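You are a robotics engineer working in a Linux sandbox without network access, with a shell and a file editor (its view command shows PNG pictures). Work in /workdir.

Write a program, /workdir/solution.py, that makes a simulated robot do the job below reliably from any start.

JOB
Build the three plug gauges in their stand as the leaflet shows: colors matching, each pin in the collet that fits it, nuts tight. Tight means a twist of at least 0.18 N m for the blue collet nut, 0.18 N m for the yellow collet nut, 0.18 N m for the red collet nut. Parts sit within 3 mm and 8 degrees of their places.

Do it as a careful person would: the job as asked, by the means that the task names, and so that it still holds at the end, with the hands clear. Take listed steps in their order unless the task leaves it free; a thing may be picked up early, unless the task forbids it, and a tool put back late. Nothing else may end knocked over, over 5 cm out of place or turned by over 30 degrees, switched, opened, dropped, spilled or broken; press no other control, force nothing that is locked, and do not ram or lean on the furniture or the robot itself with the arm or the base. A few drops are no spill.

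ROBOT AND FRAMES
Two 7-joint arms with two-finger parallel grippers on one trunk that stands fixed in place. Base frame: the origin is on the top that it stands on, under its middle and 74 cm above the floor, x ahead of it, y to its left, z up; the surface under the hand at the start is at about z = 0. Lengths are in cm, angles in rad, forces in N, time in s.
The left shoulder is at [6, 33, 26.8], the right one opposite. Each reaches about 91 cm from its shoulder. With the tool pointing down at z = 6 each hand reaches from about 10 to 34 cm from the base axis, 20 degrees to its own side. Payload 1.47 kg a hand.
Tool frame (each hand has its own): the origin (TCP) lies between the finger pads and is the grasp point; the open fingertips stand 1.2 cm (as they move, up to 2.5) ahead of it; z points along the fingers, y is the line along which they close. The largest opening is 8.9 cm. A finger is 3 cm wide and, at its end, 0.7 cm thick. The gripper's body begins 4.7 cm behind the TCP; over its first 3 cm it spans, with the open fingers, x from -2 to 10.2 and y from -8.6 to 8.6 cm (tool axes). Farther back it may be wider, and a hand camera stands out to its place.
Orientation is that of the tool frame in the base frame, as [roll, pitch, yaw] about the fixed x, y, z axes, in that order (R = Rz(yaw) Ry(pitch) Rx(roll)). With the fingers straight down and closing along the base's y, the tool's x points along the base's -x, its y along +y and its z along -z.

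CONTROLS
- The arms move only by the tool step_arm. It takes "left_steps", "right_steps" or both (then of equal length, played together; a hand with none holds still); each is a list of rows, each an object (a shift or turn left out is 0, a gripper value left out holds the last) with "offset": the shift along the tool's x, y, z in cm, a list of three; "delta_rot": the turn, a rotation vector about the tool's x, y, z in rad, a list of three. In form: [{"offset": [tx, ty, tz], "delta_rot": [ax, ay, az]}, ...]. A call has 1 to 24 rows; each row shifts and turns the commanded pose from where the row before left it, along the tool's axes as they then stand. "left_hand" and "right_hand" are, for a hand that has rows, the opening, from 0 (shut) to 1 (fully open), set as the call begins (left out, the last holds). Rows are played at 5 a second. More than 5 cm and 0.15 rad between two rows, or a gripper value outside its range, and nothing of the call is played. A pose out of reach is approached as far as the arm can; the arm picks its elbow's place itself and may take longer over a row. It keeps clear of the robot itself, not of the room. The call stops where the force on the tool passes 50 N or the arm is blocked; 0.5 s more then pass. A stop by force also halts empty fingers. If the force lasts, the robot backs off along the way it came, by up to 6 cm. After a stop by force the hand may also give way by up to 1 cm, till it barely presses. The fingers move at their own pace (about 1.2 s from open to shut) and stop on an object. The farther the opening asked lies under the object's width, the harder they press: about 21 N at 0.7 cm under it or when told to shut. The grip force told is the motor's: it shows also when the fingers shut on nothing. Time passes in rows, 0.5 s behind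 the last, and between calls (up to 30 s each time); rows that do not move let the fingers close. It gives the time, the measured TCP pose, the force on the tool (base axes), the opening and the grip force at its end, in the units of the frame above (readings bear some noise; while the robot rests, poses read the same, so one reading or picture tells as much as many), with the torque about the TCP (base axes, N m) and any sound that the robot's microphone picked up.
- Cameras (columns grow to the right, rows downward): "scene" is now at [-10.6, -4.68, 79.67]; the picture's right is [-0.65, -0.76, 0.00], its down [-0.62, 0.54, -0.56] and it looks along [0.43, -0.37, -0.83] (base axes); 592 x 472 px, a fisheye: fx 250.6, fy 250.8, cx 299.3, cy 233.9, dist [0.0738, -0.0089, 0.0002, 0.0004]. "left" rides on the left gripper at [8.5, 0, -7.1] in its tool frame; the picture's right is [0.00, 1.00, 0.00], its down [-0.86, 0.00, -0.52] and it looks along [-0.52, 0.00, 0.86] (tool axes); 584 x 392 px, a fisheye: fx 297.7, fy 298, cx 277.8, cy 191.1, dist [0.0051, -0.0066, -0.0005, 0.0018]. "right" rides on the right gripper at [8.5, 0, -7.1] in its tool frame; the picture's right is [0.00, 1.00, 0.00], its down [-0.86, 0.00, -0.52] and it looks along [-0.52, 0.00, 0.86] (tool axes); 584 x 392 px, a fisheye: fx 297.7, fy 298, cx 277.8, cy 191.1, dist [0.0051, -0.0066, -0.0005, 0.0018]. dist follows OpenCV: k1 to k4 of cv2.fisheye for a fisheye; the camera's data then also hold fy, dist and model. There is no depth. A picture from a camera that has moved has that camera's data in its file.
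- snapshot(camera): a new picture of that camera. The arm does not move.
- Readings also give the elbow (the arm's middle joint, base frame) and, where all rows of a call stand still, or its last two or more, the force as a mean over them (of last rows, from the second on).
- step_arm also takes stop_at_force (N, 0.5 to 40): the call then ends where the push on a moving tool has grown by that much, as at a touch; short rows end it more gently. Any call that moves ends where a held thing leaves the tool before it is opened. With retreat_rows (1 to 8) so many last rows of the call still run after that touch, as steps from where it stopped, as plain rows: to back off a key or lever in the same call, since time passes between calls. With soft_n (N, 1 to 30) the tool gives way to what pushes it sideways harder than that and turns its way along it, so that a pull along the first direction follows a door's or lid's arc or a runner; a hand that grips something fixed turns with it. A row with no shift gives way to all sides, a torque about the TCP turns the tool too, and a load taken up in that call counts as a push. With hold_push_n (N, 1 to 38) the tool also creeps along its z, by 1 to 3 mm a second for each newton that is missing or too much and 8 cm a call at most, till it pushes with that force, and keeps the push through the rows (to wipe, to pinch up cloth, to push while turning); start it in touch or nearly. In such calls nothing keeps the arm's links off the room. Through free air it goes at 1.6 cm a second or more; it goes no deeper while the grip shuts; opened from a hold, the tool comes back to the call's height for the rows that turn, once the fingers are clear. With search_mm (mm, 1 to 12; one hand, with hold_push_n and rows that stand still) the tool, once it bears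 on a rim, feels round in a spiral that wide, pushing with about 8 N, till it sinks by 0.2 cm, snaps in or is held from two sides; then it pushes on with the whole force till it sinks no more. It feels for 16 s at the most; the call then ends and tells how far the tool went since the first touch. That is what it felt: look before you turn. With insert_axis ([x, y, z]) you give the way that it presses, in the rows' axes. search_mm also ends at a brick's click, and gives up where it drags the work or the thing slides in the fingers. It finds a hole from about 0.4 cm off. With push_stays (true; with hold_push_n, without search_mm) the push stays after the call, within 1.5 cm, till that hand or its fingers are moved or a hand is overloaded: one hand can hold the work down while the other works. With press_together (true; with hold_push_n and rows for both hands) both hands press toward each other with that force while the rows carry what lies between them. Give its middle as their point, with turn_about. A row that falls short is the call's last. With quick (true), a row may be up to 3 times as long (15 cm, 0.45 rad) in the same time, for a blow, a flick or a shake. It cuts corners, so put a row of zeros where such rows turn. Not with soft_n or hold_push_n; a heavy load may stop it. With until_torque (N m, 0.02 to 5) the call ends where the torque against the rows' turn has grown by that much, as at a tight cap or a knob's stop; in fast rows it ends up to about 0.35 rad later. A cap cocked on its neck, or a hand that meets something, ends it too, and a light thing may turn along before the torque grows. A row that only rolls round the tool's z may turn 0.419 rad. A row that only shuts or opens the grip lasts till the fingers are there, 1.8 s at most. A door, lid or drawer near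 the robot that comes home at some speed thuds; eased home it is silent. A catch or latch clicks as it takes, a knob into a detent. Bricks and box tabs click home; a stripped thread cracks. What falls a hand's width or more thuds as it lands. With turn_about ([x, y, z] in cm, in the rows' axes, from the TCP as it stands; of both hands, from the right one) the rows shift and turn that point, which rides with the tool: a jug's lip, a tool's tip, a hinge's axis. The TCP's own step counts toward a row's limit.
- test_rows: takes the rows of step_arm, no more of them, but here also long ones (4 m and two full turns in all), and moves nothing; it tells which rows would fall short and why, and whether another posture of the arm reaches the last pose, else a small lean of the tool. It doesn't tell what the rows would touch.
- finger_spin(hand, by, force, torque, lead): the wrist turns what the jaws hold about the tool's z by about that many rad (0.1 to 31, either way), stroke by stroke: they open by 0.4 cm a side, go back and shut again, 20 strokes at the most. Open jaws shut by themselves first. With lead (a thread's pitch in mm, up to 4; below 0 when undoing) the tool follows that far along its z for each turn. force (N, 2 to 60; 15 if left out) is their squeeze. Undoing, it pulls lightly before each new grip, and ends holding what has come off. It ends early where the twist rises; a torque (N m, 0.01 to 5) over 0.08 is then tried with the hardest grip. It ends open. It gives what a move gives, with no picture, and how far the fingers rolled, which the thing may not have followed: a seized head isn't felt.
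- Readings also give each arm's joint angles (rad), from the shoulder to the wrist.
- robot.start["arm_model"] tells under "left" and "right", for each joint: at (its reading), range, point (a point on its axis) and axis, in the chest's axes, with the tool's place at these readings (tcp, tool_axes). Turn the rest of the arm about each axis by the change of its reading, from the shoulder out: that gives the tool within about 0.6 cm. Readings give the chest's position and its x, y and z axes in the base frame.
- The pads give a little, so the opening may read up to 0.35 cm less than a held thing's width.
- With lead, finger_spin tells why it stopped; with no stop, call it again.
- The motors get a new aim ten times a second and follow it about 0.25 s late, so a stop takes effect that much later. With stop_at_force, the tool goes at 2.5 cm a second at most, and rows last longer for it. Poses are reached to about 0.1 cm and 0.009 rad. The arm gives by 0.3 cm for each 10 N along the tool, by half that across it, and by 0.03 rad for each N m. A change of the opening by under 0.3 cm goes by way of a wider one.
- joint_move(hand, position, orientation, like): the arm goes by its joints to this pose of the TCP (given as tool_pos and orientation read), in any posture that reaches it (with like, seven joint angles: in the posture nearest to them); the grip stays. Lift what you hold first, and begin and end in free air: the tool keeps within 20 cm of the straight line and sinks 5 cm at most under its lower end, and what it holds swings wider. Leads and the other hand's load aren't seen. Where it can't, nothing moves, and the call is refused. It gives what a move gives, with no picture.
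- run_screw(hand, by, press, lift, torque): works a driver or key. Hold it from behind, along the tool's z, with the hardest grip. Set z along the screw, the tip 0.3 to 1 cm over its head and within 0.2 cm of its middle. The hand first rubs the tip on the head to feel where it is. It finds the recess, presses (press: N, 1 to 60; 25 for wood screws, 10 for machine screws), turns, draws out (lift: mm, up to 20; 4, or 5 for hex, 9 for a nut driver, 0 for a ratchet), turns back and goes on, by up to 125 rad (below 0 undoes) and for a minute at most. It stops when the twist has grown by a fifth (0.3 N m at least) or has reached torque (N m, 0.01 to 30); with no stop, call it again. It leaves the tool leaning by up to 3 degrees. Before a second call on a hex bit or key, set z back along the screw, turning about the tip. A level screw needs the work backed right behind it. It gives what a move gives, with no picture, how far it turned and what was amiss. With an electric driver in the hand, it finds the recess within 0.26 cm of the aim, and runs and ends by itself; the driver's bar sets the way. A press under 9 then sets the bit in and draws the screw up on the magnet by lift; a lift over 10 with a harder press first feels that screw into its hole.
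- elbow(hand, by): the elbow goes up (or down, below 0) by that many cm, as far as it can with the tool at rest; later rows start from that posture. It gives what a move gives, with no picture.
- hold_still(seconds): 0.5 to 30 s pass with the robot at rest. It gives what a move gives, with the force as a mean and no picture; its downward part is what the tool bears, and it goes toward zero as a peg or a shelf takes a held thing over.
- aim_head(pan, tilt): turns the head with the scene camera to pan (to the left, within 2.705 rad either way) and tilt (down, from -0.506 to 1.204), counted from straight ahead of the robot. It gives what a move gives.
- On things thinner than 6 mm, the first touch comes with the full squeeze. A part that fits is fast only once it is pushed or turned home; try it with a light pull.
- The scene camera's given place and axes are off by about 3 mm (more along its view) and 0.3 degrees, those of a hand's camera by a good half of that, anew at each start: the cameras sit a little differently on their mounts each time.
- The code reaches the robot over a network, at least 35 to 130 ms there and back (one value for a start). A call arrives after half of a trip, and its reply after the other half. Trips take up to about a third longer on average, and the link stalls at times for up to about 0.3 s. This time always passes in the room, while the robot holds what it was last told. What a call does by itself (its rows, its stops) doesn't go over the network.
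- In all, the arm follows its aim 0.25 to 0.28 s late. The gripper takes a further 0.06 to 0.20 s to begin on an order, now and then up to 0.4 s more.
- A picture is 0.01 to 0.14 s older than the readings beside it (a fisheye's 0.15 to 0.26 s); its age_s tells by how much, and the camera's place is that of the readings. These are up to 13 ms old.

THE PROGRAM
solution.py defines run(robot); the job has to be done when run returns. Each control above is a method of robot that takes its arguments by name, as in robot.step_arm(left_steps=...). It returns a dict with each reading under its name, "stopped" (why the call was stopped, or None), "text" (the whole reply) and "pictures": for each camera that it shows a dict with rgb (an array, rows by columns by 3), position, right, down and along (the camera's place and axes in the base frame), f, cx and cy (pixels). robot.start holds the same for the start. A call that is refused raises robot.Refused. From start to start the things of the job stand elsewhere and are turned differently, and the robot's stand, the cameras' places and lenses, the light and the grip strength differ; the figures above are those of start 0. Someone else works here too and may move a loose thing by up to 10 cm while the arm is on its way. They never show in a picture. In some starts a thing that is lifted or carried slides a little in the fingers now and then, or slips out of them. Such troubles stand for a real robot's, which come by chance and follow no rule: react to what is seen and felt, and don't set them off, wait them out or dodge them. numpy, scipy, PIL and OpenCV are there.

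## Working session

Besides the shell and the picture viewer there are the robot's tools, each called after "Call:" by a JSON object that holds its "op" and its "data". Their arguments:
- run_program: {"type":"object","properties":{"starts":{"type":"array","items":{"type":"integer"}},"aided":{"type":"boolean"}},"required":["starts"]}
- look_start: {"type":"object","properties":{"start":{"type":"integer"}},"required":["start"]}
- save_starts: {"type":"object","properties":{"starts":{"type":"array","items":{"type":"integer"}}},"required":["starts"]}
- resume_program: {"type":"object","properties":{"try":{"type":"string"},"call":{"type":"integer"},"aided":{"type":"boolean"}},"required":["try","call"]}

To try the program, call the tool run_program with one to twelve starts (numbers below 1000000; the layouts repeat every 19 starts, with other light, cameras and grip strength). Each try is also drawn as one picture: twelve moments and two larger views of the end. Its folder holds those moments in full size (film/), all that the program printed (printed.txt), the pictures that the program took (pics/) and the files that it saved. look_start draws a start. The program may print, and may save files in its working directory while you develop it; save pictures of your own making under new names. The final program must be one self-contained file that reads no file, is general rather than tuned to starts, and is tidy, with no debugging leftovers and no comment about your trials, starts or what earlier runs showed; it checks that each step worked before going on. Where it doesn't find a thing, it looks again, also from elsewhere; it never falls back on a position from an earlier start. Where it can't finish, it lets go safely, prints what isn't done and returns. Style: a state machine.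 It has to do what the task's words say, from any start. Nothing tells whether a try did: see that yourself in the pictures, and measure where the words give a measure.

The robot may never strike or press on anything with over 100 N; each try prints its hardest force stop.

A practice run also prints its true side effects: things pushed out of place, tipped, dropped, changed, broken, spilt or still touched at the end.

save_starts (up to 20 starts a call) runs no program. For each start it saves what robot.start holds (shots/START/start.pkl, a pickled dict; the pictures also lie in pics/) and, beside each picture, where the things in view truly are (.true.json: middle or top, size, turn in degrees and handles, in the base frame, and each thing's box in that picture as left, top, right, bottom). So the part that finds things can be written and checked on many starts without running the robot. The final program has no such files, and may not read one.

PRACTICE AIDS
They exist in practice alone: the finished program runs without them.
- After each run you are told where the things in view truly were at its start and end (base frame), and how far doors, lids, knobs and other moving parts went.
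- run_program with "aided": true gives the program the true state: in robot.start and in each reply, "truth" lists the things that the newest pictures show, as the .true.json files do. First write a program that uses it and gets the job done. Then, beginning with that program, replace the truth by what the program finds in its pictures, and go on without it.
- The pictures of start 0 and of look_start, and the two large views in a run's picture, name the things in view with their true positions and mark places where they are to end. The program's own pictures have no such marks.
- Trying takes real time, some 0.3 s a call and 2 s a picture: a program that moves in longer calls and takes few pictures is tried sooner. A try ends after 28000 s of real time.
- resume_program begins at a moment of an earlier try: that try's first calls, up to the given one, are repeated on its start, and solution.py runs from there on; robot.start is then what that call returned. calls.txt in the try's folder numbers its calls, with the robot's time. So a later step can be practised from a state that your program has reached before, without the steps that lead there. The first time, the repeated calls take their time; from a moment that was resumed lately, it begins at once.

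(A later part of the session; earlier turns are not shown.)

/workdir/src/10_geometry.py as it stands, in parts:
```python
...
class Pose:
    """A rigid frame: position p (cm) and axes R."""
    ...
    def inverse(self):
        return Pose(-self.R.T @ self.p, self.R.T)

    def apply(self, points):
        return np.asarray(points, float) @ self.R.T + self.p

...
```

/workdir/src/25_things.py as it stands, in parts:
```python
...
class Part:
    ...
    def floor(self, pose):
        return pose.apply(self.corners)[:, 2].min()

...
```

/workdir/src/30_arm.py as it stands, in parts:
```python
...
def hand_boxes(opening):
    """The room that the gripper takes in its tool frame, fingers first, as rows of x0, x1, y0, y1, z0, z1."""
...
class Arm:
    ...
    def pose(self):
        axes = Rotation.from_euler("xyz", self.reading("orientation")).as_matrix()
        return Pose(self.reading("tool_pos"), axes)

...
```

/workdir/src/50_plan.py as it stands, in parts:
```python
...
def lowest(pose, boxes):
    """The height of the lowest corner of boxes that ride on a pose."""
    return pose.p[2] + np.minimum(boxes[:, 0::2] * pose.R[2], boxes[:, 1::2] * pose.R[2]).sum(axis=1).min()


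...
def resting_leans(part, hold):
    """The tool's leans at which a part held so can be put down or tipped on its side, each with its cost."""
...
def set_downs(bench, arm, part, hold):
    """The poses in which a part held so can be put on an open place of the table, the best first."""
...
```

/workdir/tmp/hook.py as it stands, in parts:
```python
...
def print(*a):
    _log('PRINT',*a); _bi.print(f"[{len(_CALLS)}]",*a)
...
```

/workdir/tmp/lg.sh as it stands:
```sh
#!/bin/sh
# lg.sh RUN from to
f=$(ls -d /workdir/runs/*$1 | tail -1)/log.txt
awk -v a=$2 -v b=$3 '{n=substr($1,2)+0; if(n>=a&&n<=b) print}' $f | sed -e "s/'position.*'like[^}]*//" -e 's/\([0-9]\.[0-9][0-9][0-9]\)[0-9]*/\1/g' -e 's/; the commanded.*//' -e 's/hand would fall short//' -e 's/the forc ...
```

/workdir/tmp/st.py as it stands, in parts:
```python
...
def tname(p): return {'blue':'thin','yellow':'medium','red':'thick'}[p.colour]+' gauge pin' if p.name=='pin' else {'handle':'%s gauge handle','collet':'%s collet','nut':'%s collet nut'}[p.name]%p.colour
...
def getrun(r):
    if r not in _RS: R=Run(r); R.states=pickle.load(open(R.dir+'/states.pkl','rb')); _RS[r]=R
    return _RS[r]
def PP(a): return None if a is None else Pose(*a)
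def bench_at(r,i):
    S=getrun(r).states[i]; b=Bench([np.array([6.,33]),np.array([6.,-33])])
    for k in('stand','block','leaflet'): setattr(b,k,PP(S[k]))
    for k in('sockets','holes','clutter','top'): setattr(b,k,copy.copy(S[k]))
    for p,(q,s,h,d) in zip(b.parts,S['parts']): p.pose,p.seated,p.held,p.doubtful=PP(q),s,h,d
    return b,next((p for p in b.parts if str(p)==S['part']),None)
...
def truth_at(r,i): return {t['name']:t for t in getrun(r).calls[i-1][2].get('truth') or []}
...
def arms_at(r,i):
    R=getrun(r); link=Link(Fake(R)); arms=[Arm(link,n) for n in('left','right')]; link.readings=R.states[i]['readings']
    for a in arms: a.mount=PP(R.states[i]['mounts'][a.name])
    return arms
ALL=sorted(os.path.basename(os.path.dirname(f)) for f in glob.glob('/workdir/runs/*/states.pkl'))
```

```bash
cd /workdir; W=175 tmp/lg.sh 020_start70 680 1129 | grep -v "step_arm {'\(left\|right\)_hand': 0.674}\|   true" | head -70
```

```text
[680]    step_arm {'right_hand': 0.0} [26.5, 12.98, 26.94] F [0.6, 0.2, -1.0] o 0.0 21.9  
[681] PRINT carry (blue nut): dropped on purpose
[681] RECOVER blue nut right t=940.2
[682] SURVEY blue nut right t=941.0
[688]    MOVED blue collet nut [39.2, 9.3, 4.4] [48.3, 7.0, 1.2] -80.0 180
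[716] EXAMINE blue nut right t=993.3
[725]    identify True [48.26  7.03  1.11] yaw 2 tilt 180
[725] APPROACH blue nut left t=1012.0
[731]    step_arm {'right_hand': 0.556} [47.57, 7.02, 14.9] F [1.0, 0.0, 0.4] o 4.9 0.2  
[731]    plan right [47.66  7.    2.99] yaw 0.04 lean -0.50 hold [ 0.6   0.   -0.77] 2.64 cpu 14.4
[733]    refine 0.969 [48.35  7.01  1.11] yaw 2 tilt 180
[736]    refine 0.438 [48.03  7.    1.11] yaw 2 tilt 180
[736] GRASP blue nut right t=1045.3
[738]    step_arm {'stop_at_force': 6} [47.66, 7.03, 3.07] F [0.9, 0.3, -0.2] o 4.9 0.1  
[740]    step_arm {'right_hand': 0.0} [47.81, 6.94, 2.95] F [0.5, 0.5, -0.1] o 3.15 28.1  
[742] CARRY blue nut right t=1054.0
[744]    hold [ 0.63  0.01 -0.69] lean 2.643 [0.69 0.28 0.38 0.26 0.12 0.11 0.15 0.2 ]
[744] SET_DOWN blue nut right t=1055.0
[748]    step_arm {'stop_at_force': 3} [28.95, 28.38, 2.78] F [-0.1, 0.0, -0.7] o 3.15 28.0  
[749]    step_arm {'right_hand': 0.556} [28.96, 28.37, 2.77] F [1.0, 0.1, -0.3] o 4.96 0.1  
[752] EXAMINE blue nut right t=1071.3
[759]    MOVED blue collet nut [48.3, 7.0, 4.4] [27.0, 33.1, 1.2] -150.0 180
[768]    identify True [26.96 33.06  1.11] yaw -0 tilt 180
[768] APPROACH blue nut left t=1098.9
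[770]    step_arm {'left_hand': 0.556} [27.59, 33.04, 15.02] F [0.6, 0.5, -0.7] o 4.99 0.1  
[770]    plan left [27.56 33.05  2.99] yaw 3.14 lean -0.50 hold [-0.6   0.   -0.77] 2.64 cpu 17.3
[772]    refine 0.935 [26.92 33.02  1.11] yaw -0 tilt 180
[775]    refine 0.817 [26.85 33.02  1.11] yaw -0 tilt 180
[775] GRASP blue nut left t=1125.8
[777]    step_arm {'stop_at_force': 6} [27.58, 33.02, 2.98] F [-0.6, -0.1, 0.1] o 4.99 0.1  
[779]    step_arm {'left_hand': 0.0} [27.43, 33.02, 3.0] F [-0.1, 0.5, 0.3] o 3.19 28.0  
[781] CARRY blue nut left t=1134.7
[783]    hold [-0.56  0.03 -0.78] lean 2.657 [0.7  0.5  0.39 0.24 0.07 0.06 0.09 0.18]
[783] SET_DOWN blue nut left t=1135.7
[786]    step_arm {'stop_at_force': 3} [26.57, 30.09, 3.0] F [0.1, 1.1, 0.0] o 3.19 27.5 stopped in row 12 (left hand): TOUCH
[787]    step_arm {'left_hand': 0.560} [26.56, 30.09, 2.99] F [-0.3, -0.3, -0.2] o 5.01 0.1  
[790] EXAMINE blue nut left t=1156.5
[803]    identify True [26.15 30.14  1.11] yaw 4 tilt 180
[803] APPROACH blue nut left t=1172.1
[805]    step_arm {'left_hand': 0.556} [26.69, 30.19, 15.04] F [-0.1, 0.2, 0.4] o 5.01 0.1  
[805]    plan left [26.75 30.18  2.99] yaw -3.07 lean -0.50 hold [-0.6  -0.   -0.77] 2.64 cpu 25.3
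[807]    refine 0.895 [26.09 30.07  1.11] yaw 4 tilt 180
[810]    refine 0.864 [26.01 30.06  1.11] yaw 4 tilt 180
[810] GRASP blue nut left t=1207.7
[812]    step_arm {'stop_at_force': 6} [26.61, 30.05, 2.96] F [-0.1, -0.1, 0.1] o 5.01 0.0  
[813]    step_arm {'left_hand': 0.0} [26.59, 30.06, 2.94] F [0.3, 0.6, 0.1] o 3.17 28.0  
[815] CARRY blue nut left t=1215.8
[817]    hold [-0.54  0.03 -0.72] lean 2.651 [0.73 0.53 0.24 0.25 0.09 0.09 0.08 0.17]
[817] SET_DOWN blue nut left t=1216.8
[820]    step_arm {'stop_at_force': 3} [26.45, 30.07, 2.97] F [-0.1, 0.1, 0.7] o 3.17 27.7 stopped in row 12 (left hand): TOUCH
[821]    step_arm {'left_hand': 0.558} [26.54, 30.05, 2.98] F [-0.6, 0.3, -0.1] o 4.96 0.1  
[824] EXAMINE blue nut left t=1238.5
[828]    MOVED blue collet nut [26.1, 30.1, 4.5] [26.0, 30.1, 1.2] -155.0 180
[837]    identify True [26.03 30.08  1.11] yaw 3 tilt 180
[837] APPROACH blue nut left t=1254.3
[839]    step_arm {'left_hand': 0.556} [26.63, 30.1, 14.93] F [-0.2, -0.8, -0.1] o 4.98 0.0  
[839]    plan left [26.63 30.12  2.99] yaw -3.08 lean -0.50 hold [-0.6  -0.   -0.77] 2.64 cpu 19.8
[841]    refine 0.939 [25.98 30.    1.11] yaw 3 tilt 180
[844]    refine 0.848 [25.97 30.03  1.11] yaw 3 tilt 180
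[844] GRASP blue nut left t=1283.7
[846]    step_arm {'stop_at_force': 6} [26.6, 30.05, 3.02] F [-0.1, -0.4, 0.9] o 4.94 0.1  
[847]    step_arm {'left_hand': 0.0} [26.67, 30.02, 3.0] F [0.8, 0.7, -0.4] o 3.17 28.0  
[849] CARRY blue nut left t=1291.9
[851]    hold [-0.69  0.03 -0.76] lean 2.657 [0.7  0.51 0.32 0.21 0.09 0.08 0.09 0.19]
[851] SET_DOWN blue nut left t=1292.9
[854]    step_arm {'stop_at_force': 3} [26.66, 30.05, 2.99] F [0.1, 0.5, 1.0] o 3.17 27.6 stopped in row 12 (left hand): TOUCH
[855]    step_arm {'left_hand': 0.558} [26.66, 30.05, 2.98] F [0.3, -0.3, 0.2] o 4.94 0.1  
[858] EXAMINE blue nut left t=1315.8
[871]    identify True [26.05 30.06  1.11] yaw 3 tilt 180
[871] APPROACH blue nut left t=1331.1
```

```bash
cd /workdir && W=175 tmp/lg.sh 020_start60 984 1334 | grep -v "step_arm {'\(left\|right\)_hand': 0.674}\|   true" | head -50
```

```text
[984]    step_arm {'right_hand': 0.0} [27.47, -11.86, 27.26] F [0.2, -0.9, 0.3] o 0.0 23.6  
[985] PRINT carry (red nut): dropped on purpose
[985] RECOVER red nut right t=1413.2
[986] SURVEY red nut right t=1414.0
[992]    MOVED red collet nut [30.0, -11.2, 4.4] [27.2, -7.9, 1.2] 143.0 180
[1008] EXAMINE red nut right t=1441.1
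[1021]    identify True [27.15 -7.9   1.11] yaw 5 tilt 180
[1021] APPROACH red nut left t=1466.4
[1023]    step_arm {'left_hand': 0.556} [27.81, -7.78, 15.02] F [-0.2, 0.4, 0.4] o 4.87 0.1  
[1023]    plan left [27.75 -7.85  2.99] yaw -3.06 lean -0.50 hold [-0.6   0.   -0.77] 2.64 cpu 17.2
[1025]    refine 0.949 [27.11 -7.92  1.11] yaw 5 tilt 180
[1028]    refine 0.749 [27.06 -7.93  1.11] yaw 5 tilt 180
[1028] GRASP red nut left t=1493.8
[1030]    step_arm {'stop_at_force': 6} [27.67, -7.92, 2.86] F [0.2, 0.8, 0.0] o 4.87 0.0  
[1031]    step_arm {'left_hand': 0.0} [27.65, -7.91, 2.94] F [-0.5, -0.9, -0.3] o 3.12 27.4  
[1033] CARRY red nut left t=1502.1
[1035]    hold [-0.58  0.   -0.68] lean 2.650 [0.66 0.29 0.36 0.19 0.14 0.08 0.07 0.16]
[1035] SET_DOWN red nut left t=1503.1
[1036]    test left : row 9, 10 (row 9: the arm is stretched; short by 4.2 cm and 0.175 rad; another posture of the arm reac
[1040]    step_arm {'stop_at_force': 3} [22.88, -40.49, 3.57] F [-1.0, 0.7, 1.5] o 3.12 27.6 stopped in row 11 (left hand): TOUCH
[1041]    step_arm {'left_hand': 0.552} [22.78, -40.48, 3.58] F [0.8, 0.1, -0.3] o 4.9 0.1  
[1044] EXAMINE red nut left t=1520.0
[1045]    test left : row 2 (row 2: the arm is stretched; short by 1.2 cm and 0.209 rad; another posture of the arm reaches 
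[1053]    MOVED red collet nut [27.2, -7.9, 4.6] [20.5, -44.9, 1.2] 13.0 180
[1062]    identify True [ 20.47 -44.92   1.11] yaw 3 tilt 180
[1062] APPROACH red nut right t=1551.8
[1064]    step_arm {'right_hand': 0.556} [21.14, -44.94, 14.98] F [-0.1, 0.0, 0.1] o 4.87 0.0  
[1064]    plan right [ 21.07 -44.88   2.99] yaw -3.09 lean -0.50 hold [-0.6   0.   -0.77] 2.64 cpu 11.9
[1066]    refine 0.898 [ 20.39 -44.89   1.11] yaw 3 tilt 180
[1069]    refine 0.828 [ 20.3  -44.89   1.11] yaw 3 tilt 180
[1069] GRASP red nut right t=1574.7
[1071]    step_arm {'stop_at_force': 6} [20.85, -44.81, 2.96] F [1.0, 0.1, 1.5] o 4.87 0.0  
[1076]    step_arm {'right_hand': 0.0} [20.85, -44.9, 2.93] F [0.5, -1.1, 0.5] o 3.12 28.1  
[1078] CARRY red nut right t=1587.3
[1080]    hold [-0.49 -0.03 -0.71] lean 2.655 [0.73 0.51 0.23 0.23 0.05 0.08 0.06 0.2 ]
[1080] SET_DOWN red nut right t=1588.4
[1083]    step_arm {'stop_at_force': 3} [22.49, -42.01, 2.99] F [-1.7, 0.1, -0.5] o 3.12 28.0  
[1084]    step_arm {'right_hand': 0.552} [22.47, -42.0, 2.98] F [0.3, 0.4, 0.1] o 4.95 0.0  
[1087] EXAMINE red nut right t=1605.3
[1091]    MOVED red collet nut [20.5, -44.9, 4.6] [22.1, -42.0, 1.2] 11.0 180
[1100]    identify True [ 22.08 -42.     1.11] yaw 5 tilt 180
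[1100] APPROACH red nut right t=1621.5
[1102]    step_arm {'right_hand': 0.556} [22.63, -42.01, 15.12] F [0.0, 0.2, -0.1] o 4.95 0.3  
[1102]    plan right [ 22.68 -41.95   2.99] yaw -3.06 lean -0.50 hold [-0.6   0.   -0.77] 2.64 cpu 14.1
[1104]    refine 0.838 [ 22.04 -41.99   1.11] yaw 5 tilt 180
[1107]    refine 0.811 [ 21.97 -41.98   1.11] yaw 5 tilt 180
[1107] GRASP red nut right t=1645.8
[1109]    step_arm {'stop_at_force': 6} [22.52, -41.83, 3.02] F [-0.5, 0.3, 0.0] o 4.95 0.1  
[1111]    step_arm {'right_hand': 0.0} [22.6, -42.0, 2.98] F [-0.4, -0.5, 0.8] o 3.15 28.0  
[1113] CARRY red nut right t=1655.1
```

```bash
cd /workdir && cat > tmp/t55.py <<'E'
exec(open('/workdir/tmp/st.py').read())
for r,I in (('020_start70',(748,786,820)),('020_start60',(1040,1083))):
    R=getrun(r)
    for i in I:
        rep=R.calls[i-1][2]; n='left' if 'left_steps' in R.calls[i-1][1] else 'right'
        P=Pose(rep[n+'_tool_pos'],Rotation.from_euler('xyz',rep[n+'_orientation']).as_matrix()); print(r,i,n,P.p,round(P.lean,2),round(P.yaw,2))
for r,i in (('020_start70',744),('020_start70',783),('020_start60',1080)):
    b,p=bench_at(r,i); S=getrun(r).states[i]; hold=PP(S['hold']); arms=arms_at(r,i); arm=min(arms,key=lambda a:np.linalg.norm(a.pose.p-p.pose.p))
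    for sb in (1,2):
        p.setbacks=sb; print(r,i,sb,[(round(a,2),round(c,1)) for a,c in resting_leans(p,hold)],[(t.apply(p.middle).round(1).tolist(),round((t@hold).lean,2)) for t in set_downs(b,arm,p,hold)[:3]])
E
python3 tmp/t55.py; grep -l "tilt 180" runs/01[89]*/log.txt | while read f; do echo $f; grep "identify True.*tilt 1[78]" $f | wc -l; done
```

```text
020_start70 748 right [28.95 28.38  2.78] 1.08 -1.04
020_start70 786 left [26.57 30.09  3.  ] -0.49 -3.14
020_start70 820 left [26.45 30.07  2.97] -0.49 3.14
020_start60 1040 left [ 22.88 -40.49   3.57] 1.08 1.05
020_start60 1083 right [ 22.49 -42.01   2.99] -0.49 -3.14
020_start70 744 1 [(np.float64(1.07), np.float64(16.7)), (np.float64(-0.5), np.float64(32.0))] [([28.0, 30.0, 2.1], np.float64(1.07)), ([40.0, 10.0, 2.1], np.float64(1.07)), ([40.0, 2.0, 2.1], np.float64(1.07))]
020_start70 744 2 [(np.float64(1.07), np.float64(20.7)), (np.float64(-0.5), np.float64(32.0))] [([28.0, 30.0, 2.1], np.float64(1.07)), ([40.0, 10.0, 2.1], np.float64(1.07)), ([40.0, 2.0, 2.1], np.float64(1.07))]
020_start70 783 1 [(np.float64(1.07), np.float64(16.7)), (np.float64(-0.5), np.float64(32.0))] [([26.0, 30.0, 1.1], np.float64(-0.5)), ([26.0, 30.0, 1.1], np.float64(-0.5)), ([26.0, 30.0, 1.1], np.float64(-0.5))]
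020_start70 783 2 [(np.float64(1.07), np.float64(20.7)), (np.float64(-0.5), np.float64(32.0))] [([26.0, 30.0, 1.1], np.float64(-0.5)), ([26.0, 30.0, 1.1], np.float64(-0.5)), ([26.0, 30.0, 1.1], np.float64(-0.5))]
020_start60 1080 1 [(np.float64(1.07), np.float64(16.7)), (np.float64(-0.5), np.float64(32.0))] [([22.0, -42.0, 1.2], np.float64(-0.5)), ([22.0, -42.0, 1.2], np.float64(-0.5)), ([22.0, -42.0, 1.2], np.float64(-0.5))]
020_start60 1080 2 [(np.float64(1.07), np.float64(20.7)), (np.float64(-0.5), np.float64(32.0))] [([22.0, -42.0, 1.2], np.float64(-0.5)), ([22.0, -42.0, 1.2], np.float64(-0.5)), ([22.0, -42.0, 1.2], np.float64(-0.5))]
runs/018_start59/log.txt
0
runs/018_start61/log.txt
1
runs/018_start67/log.txt
9
runs/018_start69/log.txt
1
runs/019_start67/log.txt
1
runs/019_start69/log.txt
1
```

```bash
cd /workdir && W=175 tmp/lg.sh 020_start72 954 1400 | grep  "plan\|identify\|stop_at_force': 3\|MOVED\|PRINT\|hold" | head -40; W=175 tmp/lg.sh 020_start72 184 312 | grep  "plan\|identify\|stop_at_force': 3\|MOVED\|PRINT\|hold" | head -20
```

```text
[955] PRINT carry (yellow collet): dropped on purpose
[962]    MOVED yellow collet [20.2, 24.1, 4.8] [23.0, 19.9, 1.5] -78.0 180
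[1027]    identify True [22.98 19.9   1.44] yaw 1 tilt 180
[1029]    plan left [23.02 19.9   3.05] yaw -3.12 lean -0.50 hold [-0.05  0.   -0.18] 2.64 cpu 22.3
[1042]    hold [-0.03 -0.   -0.18] lean 2.648 [0.77 0.79 0.3  0.26 0.25 0.17 0.13 0.15]
[1045]    step_arm {'stop_at_force': 3} [24.04, 24.12, 3.8] F [0.3, -0.4, 0.2] o 1.58 20.1 stopped in row 11 (left hand): TOUCH
[1062]    identify True [23.95 24.02  1.44] yaw 0 tilt 180
[1064]    plan left [24.   24.02  3.05] yaw -3.13 lean -0.50 hold [-0.05  0.   -0.18] 2.64 cpu 21.7
[1076]    hold [-0.03  0.01 -0.16] lean 2.642 [0.71 0.74 0.29 0.22 0.23 0.16 0.15 0.16]
[1079]    step_arm {'stop_at_force': 3} [24.13, 26.09, 3.05] F [-0.7, 1.1, 1.0] o 2.05 19.3 stopped in row 12 (left hand): TOUCH
[1087]    MOVED yellow collet [23.9, 23.9, 4.8] [24.1, 26.1, 1.5] -75.0 180
[1096]    identify True [24.1  26.12  1.44] yaw -2 tilt 180
[1098]    plan left [24.15 26.11  3.05] yaw 3.10 lean -0.50 hold [-0.05  0.   -0.18] 2.64 cpu 19.7
[1112]    hold [-0.05  0.01 -0.12] lean 2.646 [0.73 0.71 0.29 0.2  0.18 0.15 0.13 0.13]
[1115]    step_arm {'stop_at_force': 3} [24.1, 26.09, 3.02] F [0.1, -0.5, 1.0] o 2.03 19.4 stopped in row 12 (left hand): TOUCH
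[1123]    MOVED yellow collet [24.1, 26.1, 4.8] [24.1, 26.1, 1.5] -73.0 180
[1132]    identify True [24.06 26.11  1.44] yaw -1 tilt 180
[1139]    plan right [24.06 26.11  2.68] yaw 3.13 lean -0.00 hold [0.   0.   0.19] 3.14 cpu 17.3
[1152]    hold [-0.01  0.01  0.31] lean 3.102 [0.81 0.62 0.26 0.25 0.24 0.14 0.12 0.16]
[1155]    step_arm {'stop_at_force': 3} [24.05, 25.98, 2.68] F [0.1, 0.1, 1.0] o 2.03 20.2  
[1167]    MOVED yellow collet [24.1, 26.0, 4.9] [24.0, 26.0, 1.5] -103.0 180
[1176]    identify True [23.99 26.05  1.44] yaw -2 tilt 180
[1182]    plan right [23.99 26.05  2.68] yaw 3.11 lean -0.00 hold [0.   0.   0.19] 3.14 cpu 17.4
[1196]    hold [0.02 0.01 0.27] lean 3.109 [0.83 0.73 0.27 0.25 0.28 0.21 0.12 0.13]
[1199]    step_arm {'stop_at_force': 3} [24.01, 26.07, 2.7] F [1.0, -0.9, 0.1] o 2.02 19.8  
[1220]    identify True [23.96 26.08  1.44] yaw -2 tilt 180
[1227]    plan right [23.96 26.08  2.68] yaw 3.10 lean -0.00 hold [0.   0.   0.19] 3.14 cpu 20.0
[1240]    hold [0.07 0.   0.16] lean 3.103 [0.81 0.73 0.66 0.26 0.22 0.18 0.16 0.13]
[1243]    step_arm {'stop_at_force': 3} [23.96, 26.09, 2.75] F [0.0, -0.2, -0.3] o 2.06 20.0 stopped in row 12 (right hand): TOUCH
[1255]    MOVED yellow collet [24.1, 26.1, 4.7] [24.0, 26.1, 1.5] -100.0 180
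[1264]    identify True [24.03 26.13  1.44] yaw 0 tilt 180
[1270]    plan right [24.03 26.13  2.68] yaw -3.14 lean 0.00 hold [0.   0.   0.19] 3.14 cpu 21.1
[1285]    hold [-0.02  0.01  0.3 ] lean 3.116 [0.73 0.61 0.29 0.26 0.22 0.18 0.2  0.16]
[1288]    step_arm {'stop_at_force': 3} [24.05, 26.04, 2.67] F [1.1, 0.6, -0.4] o 2.1 20.0  
[1309]    identify True [24.01 26.04  1.44] yaw -1 tilt 180
[1316]    plan right [24.01 26.04  2.68] yaw 3.12 lean -0.00 hold [0.   0.   0.19] 3.14 cpu 20.5
[1330]    hold [-0.07  0.01  0.3 ] lean 3.108 [0.79 0.69 0.29 0.27 0.22 0.17 0.14 0.18]
[1333]    step_arm {'stop_at_force': 3} [24.03, 26.01, 2.67] F [0.4, 0.4, 0.8] o 2.07 20.0 stopped in row 12 (right hand): TOUCH
[1345]    MOVED yellow collet [23.9, 26.0, 4.8] [23.9, 26.0, 1.5] -100.0 180
[1354]    identify True [23.94 26.01  1.44] yaw -2 tilt 180
[185] PRINT carry (red handle): dropped on purpose
[191]    MOVED blue collet [20.7, 7.3, 1.5] [9.9, 19.2, 1.0] 11.0 83
[191]    MOVED red gauge handle [19.4, 17.3, 7.5] [9.7, -3.8, 1.2] 8.0 90
[220]    identify True [ 9.67 -3.81  1.19] yaw -82 tilt 90
[226]    plan right [10.78 -3.67  1.92] yaw -3.01 lean -0.25 hold [1.12 0.73 4.1 ] 0.55 cpu 2.3
[238]    hold [1.06 0.8  4.09] lean 0.559 [0.78 0.63 0.3  0.08 0.09 0.05 0.08 0.07]
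[240] PRINT set_down (red handle): the right arm did not get there (stopped in row 16 (right hand): the held thing left the tool
[243] PRINT carry (red handle): it has slipped in the fingers
[310]    identify True [5.96 2.62 1.  ] yaw -108 tilt 92
[310] PRINT make_room (red handle): no arm can take it
```

```bash
cd /workdir && W=175 tmp/lg.sh 020_start73 519 830 | grep  "plan\|identify\|find_pin\|stop_at_force\|MOVED\|PRINT\|hold\|in_gauge\|true" | grep -v "0.674" | head -70; W=175 tmp/lg.sh 020_start79 620 700 | grep  "plan\|identify\|find_pin\|stop_at_force\|MOVED\|PRINT\|hold\|in_gauge\|true\|best" | head -30
```

```text
[520] PRINT carry (yellow pin): dropped on purpose
[527]    MOVED medium gauge pin [34.6, -44.8, 6.9] [35.1, -28.5, 0.5] 176.0 90
[547]    true [35.1, -28.5, 0.5] 176.0 tilt 90 
[551]    true [35.1, -28.5, 0.5] 176.0 tilt 90 
[556]    true [35.1, -28.5, 0.5] 176.0 tilt 90 
[556]    identify True [ 35.06 -28.46   0.5 ] yaw -94 tilt 90
[559]    plan right [ 35.28 -25.44   3.02] yaw -1.64 lean -0.50 hold [ 0.   -2.52  6.21] 1.07 cpu 7.4
[561]    true [35.1, -28.5, 0.5] 176.0 tilt 90 
[564]    true [35.1, -28.5, 0.5] 176.0 tilt 90 
[568]    step_arm {'stop_at_force': 6} [35.23, -25.47, 3.03] F [0.0, 0.0, -0.5] o 2.75 0.1  
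[573]    true [35.2, -28.4, 3.7] 176.0 tilt 90 heldoff [ 0.02 -0.    0.01]
[573]    hold [-0.01 -2.52  6.22] lean 1.064 [0.95 0.95 0.81 0.59 0.58 0.54 0.5  0.27]
[578]    true [26.6, -24.9, 14.9] -143.0 tilt 0 heldoff [-0.06 -0.    0.01]
[578]    hold [ 0.04 -1.99  6.47] lean 1.051 [0.63 0.65 0.64 0.68 0.62 0.75 0.66 0.62]
[580]    step_arm {'stop_at_force': 4} [26.0, -26.99, 16.55] F [0.4, 0.5, 1.3] o 1.03 28.1 stopped in row 5 (right hand): TOUCH
[581]    step_arm {'hold_push_n': 6, 'search_mm': 3} [26.0, -27.24, 16.38] F [0.5, 1.0, 6.0] o 1.03 27.7  
[582]    step_arm {'stop_at_force': 4} [26.01, -27.22, 16.39] F [-0.5, 0.6, 1.8] o 1.03 27.2 stopped in row 2 (right hand): TOUCH
[583]    step_arm {'hold_push_n': 6, 'search_mm': 5} [25.69, -27.63, 16.15] F [0.5, -1.1, 4.9] o 1.03 27.9  
[584]    step_arm {'stop_at_force': 4} [25.61, -27.6, 16.16] F [0.1, -0.2, 1.5] o 1.03 28.0 stopped in row 2 (right hand): TOUCH
[585]    step_arm {'hold_push_n': 7} [25.61, -27.62, 16.16] F [-0.2, -0.5, 5.6] o 1.03 28.0  
[585] PRINT insert (yellow pin): it stays 2.5 cm too high
[588]    true [26.4, -24.6, 16.5] -136.0 tilt 11 heldoff [1.   0.07 0.6 ]
[588]    hold [ 0.06 -1.66  6.14] lean 1.070 [0.59 0.65 0.78 0.76 0.72 0.7  0.72 0.67]
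[600]    true [26.5, -23.6, 15.2] -120.0 tilt 12 heldoff [0.91 0.08 1.11]
[600]    hold [ 0.06 -1.63  6.07] lean 1.102 [0.71 0.7  0.7  0.71 0.71 0.71 0.5  0.49]
[603]    step_arm {'stop_at_force': 4} [26.54, -26.64, 12.82] F [0.0, 0.1, -0.8] o 1.03 27.7  
[604]    step_arm {'hold_push_n': 7} [26.61, -26.64, 12.74] F [-0.9, -0.1, 7.6] o 1.03 27.7  
[610]    MOVED medium gauge pin [26.5, -23.6, 15.2] [39.1, -33.9, 0.5] -60.0 90
[610]    true [39.1, -33.9, 0.5] -60.0 tilt 90 
[610]    best in_gauge [-0.04 -0.01 -1.04] sup 0.46
[610]    in_gauge None [ 26.49 -24.98  10.38] yaw -0 tilt 0
[610] PRINT confirm (yellow pin): it is not seen in its place
[672]    true [39.1, -33.9, 0.5] -60.0 tilt 90 
[676]    true [39.1, -33.9, 0.5] -60.0 tilt 90 
[681]    true [39.1, -33.9, 0.5] -60.0 tilt 90 
[681]    best in_gauge [-0.06  0.01  2.9 ] sup 0.31
[681]    in_gauge None [ 26.49 -24.98  10.38] yaw -0 tilt 0
[681]    identify False [ 26.49 -24.98  10.38] yaw -0 tilt 0
[681]    find_pin False None
[685]    true [39.1, -33.9, 0.5] -60.0 tilt 90 
[689]    true [39.1, -33.9, 0.5] -60.0 tilt 90 
[694]    true [39.1, -33.9, 0.5] -60.0 tilt 90 
[694]    identify True [ 39.13 -33.97   0.5 ] yaw 30 tilt 90
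[697]    plan right [ 36.94 -35.22   2.9 ] yaw -2.62 lean 0.25 hold [ 0.  -2.4  5.7] -1.32 cpu 6.5
[699]    true [39.1, -33.9, 0.5] -60.0 tilt 90 
[702]    true [39.1, -33.9, 0.5] -60.0 tilt 90 
[704]    step_arm {'stop_at_force': 6} [36.8, -34.82, 2.93] F [0.4, -0.3, 0.8] o 2.8 0.1  
[709]    true [39.0, -33.6, 3.7] -61.0 tilt 90 heldoff [-0.02  0.08  0.02]
[709]    hold [ 0.05 -2.39  5.77] lean -1.314 [0.72 0.71 0.66 0.67 0.67 0.67 0.66 0.67]
[714]    true [26.5, -24.9, 15.1] -94.0 tilt 180 heldoff [-0.08 -0.08 -0.01]
[714]    hold [ 0.04 -2.43  5.77] lean -1.316 [0.72 0.55 0.51 0.55 0.45 0.51 0.5  0.43]
[716]    step_arm {'stop_at_force': 4} [28.26, -26.69, 12.92] F [0.9, -1.1, 1.4] o 0.97 27.7 stopped in row 16 (right hand): TOUCH
[717]    step_arm {'hold_push_n': 7} [28.28, -26.7, 12.9] F [-0.7, -0.1, 7.6] o 0.97 28.3  
[723]    MOVED medium gauge pin [26.5, -24.9, 15.1] [26.5, -25.0, 10.4] -93.0 180
[723]    true [26.5, -25.0, 10.4] -93.0 tilt 180 
[723]    best in_gauge [-0.   -0.    1.86] sup 0.50
[723]    in_gauge None [ 26.39 -24.98  10.38] yaw 45 tilt 0
[723] PRINT confirm (yellow pin): it is not seen in its place
[787]    true [26.5, -25.0, 10.4] -93.0 tilt 180 
[791]    true [26.5, -25.0, 10.4] -93.0 tilt 180 
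[796]    true [26.5, -25.0, 10.4] -93.0 tilt 180 
[796]    best in_gauge [ 0.01 -0.04 -0.03] sup 0.87
[796]    in_gauge 7.166 [ 26.39 -24.98  10.38] yaw 45 tilt 0
[802]    step_arm {'stop_at_force': 4} [26.6, -24.91, 16.03] F [0.4, -0.3, 0.4] o 0.02 21.9 stopped in row 15 (right hand): TOUCH
[803]    step_arm {'hold_push_n': 7} [26.57, -24.88, 16.02] F [-0.2, 0.5, 7.3] o 0.02 22.4  
[807]    plan right [ 35.38 -49.08   7.4 ] yaw 3.08 lean 0.00 hold [0.  0.  6.9] 0.00 cpu 0.4
[809]    true [35.6, -49.1, 3.7] -78.0 tilt 0 
[812]    true [35.6, -49.1, 3.7] -78.0 tilt 0 
[814]    step_arm {'stop_at_force': 6} [35.69, -49.17, 7.36] F [-0.8, 0.0, -0.1] o 2.99 0.0  
[822]    true [35.7, -49.1, 7.0] -78.0 tilt 0 heldoff [-0.05  0.01 -0.02]
[622]    true [32.5, -14.6, 0.4] -77.0 tilt 90 
[625]    step_arm {'stop_at_force': 6} [34.51, -14.04, 2.87] F [0.0, 0.9, -0.7] o 2.64 0.1  
[631]    true [32.4, -14.6, 3.7] -77.0 tilt 90 heldoff [-0.03  0.04  0.02]
[631]    hold [-0.01  2.55  5.28] lean -1.318 [0.97 0.97 0.9  0.91 0.92 0.92 0.92 0.79]
[636]    true [21.5, 3.0, 14.7] 102.0 tilt 0 heldoff [ 0.01 -0.03  0.03]
[636]    hold [0.02 2.61 5.27] lean -1.319 [0.89 0.85 0.61 0.59 0.51 0.65 0.64 0.56]
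[638]    step_arm {'stop_at_force': 4} [23.34, 4.78, 12.45] F [-0.1, 0.3, 1.0] o 0.81 23.4 stopped in row 16 (left hand): TOUCH
[639]    step_arm {'hold_push_n': 7} [23.34, 4.78, 12.42] F [0.3, 1.5, 6.3] o 0.81 22.5  
[645]    MOVED thin gauge pin [21.5, 3.0, 14.7] [21.5, 3.0, 10.4] 102.0 0
[645]    true [21.5, 3.0, 10.4] 102.0 tilt 0 
[645]    best in_gauge [-0.  -0.   1.8] sup 0.43
[645]    in_gauge None [21.47  2.99 10.38] yaw -45 tilt 0
[645] PRINT confirm (blue pin): it is not seen in its place
```

```bash
cd /workdir && cat > tmp/t56.py <<'E'
exec(open('/workdir/tmp/st.py').read())
for r in ALL:
    R=getrun(r)
    for i,(c,k,rep) in enumerate(R.calls):
        if c=='step_arm' and k.get('stop_at_force')==3:
            n='left' if 'left_steps' in k else 'right'; pre=R.calls[i-1][2]
            P=Pose(rep[n+'_tool_pos'],Rotation.from_euler('xyz',rep[n+'_orientation']).as_matrix())
            if abs(P.lean)<.6: continue
            j=max(s for s in R.states if s<=i); S=R.states[j]; b,p=bench_at(r,j); hold=PP(S['hold']); pose=P@hold.inverse()
            nxt=[truth_at(r,s).get(tname(p)) for s in sorted(R.states) if s>i][:4]; t=next((t for t in nxt if t),None)
            print(r[:3],r[-2:],i+1,p,f'lean {P.lean:.2f} z0 {pre[n+"_tool_pos"][2]-3.3:.2f} z {P.p[2]:.2f} floor {p.floor(pose):.2f} hand {lowest(P,hand_boxes(rep[n+"_opening"])):.2f} tilt {np.degrees(np.arccos(pose.R[2,2])):.0f}',(rep['stopped'] or '')[:18],'->',t and (t['tilt'],round(np.linalg.norm((np.array(t['centre'])-pose.apply(p.middle))[:2]),1)))
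E
python3 tmp/t56.py
```

```text
017 39 938 red nut lean 0.85 z0 3.02 z 3.39 floor 0.19 hand 0.63 tilt 1 stopped in row 12  -> (114, np.float64(0.6))
017 39 1078 red nut lean 0.64 z0 3.27 z 2.91 floor 0.29 hand 0.02 tilt 90 stopped in row 12  -> (90, np.float64(0.0))
018 61 771 yellow nut lean 1.08 z0 2.72 z 2.56 floor 0.46 hand 0.07 tilt 90  -> (90, np.float64(1.2))
018 69 1319 red nut lean 1.08 z0 2.31 z 2.49 floor 0.20 hand 0.01 tilt 89 stopped in row 12  -> (90, np.float64(0.5))
019 60 187 blue handle lean 0.75 z0 3.05 z 2.94 floor -0.05 hand 0.08 tilt 90 stopped in row 12  -> (90, np.float64(0.0))
019 67 706 blue nut lean 1.08 z0 2.50 z 2.48 floor 0.37 hand -0.01 tilt 89 stopped in row 12  -> (90, np.float64(0.2))
019 69 528 red collet lean 1.15 z0 2.97 z 2.87 floor -0.05 hand 0.48 tilt 114  -> (83, np.float64(1.7))
020 60 1040 red nut lean 1.08 z0 2.73 z 3.57 floor 1.42 hand 1.08 tilt 90 stopped in row 11  -> (180, np.float64(3.2))
020 70 748 blue nut lean 1.08 z0 2.91 z 2.78 floor 0.66 hand 0.29 tilt 90  -> (180, np.float64(3.3))
```

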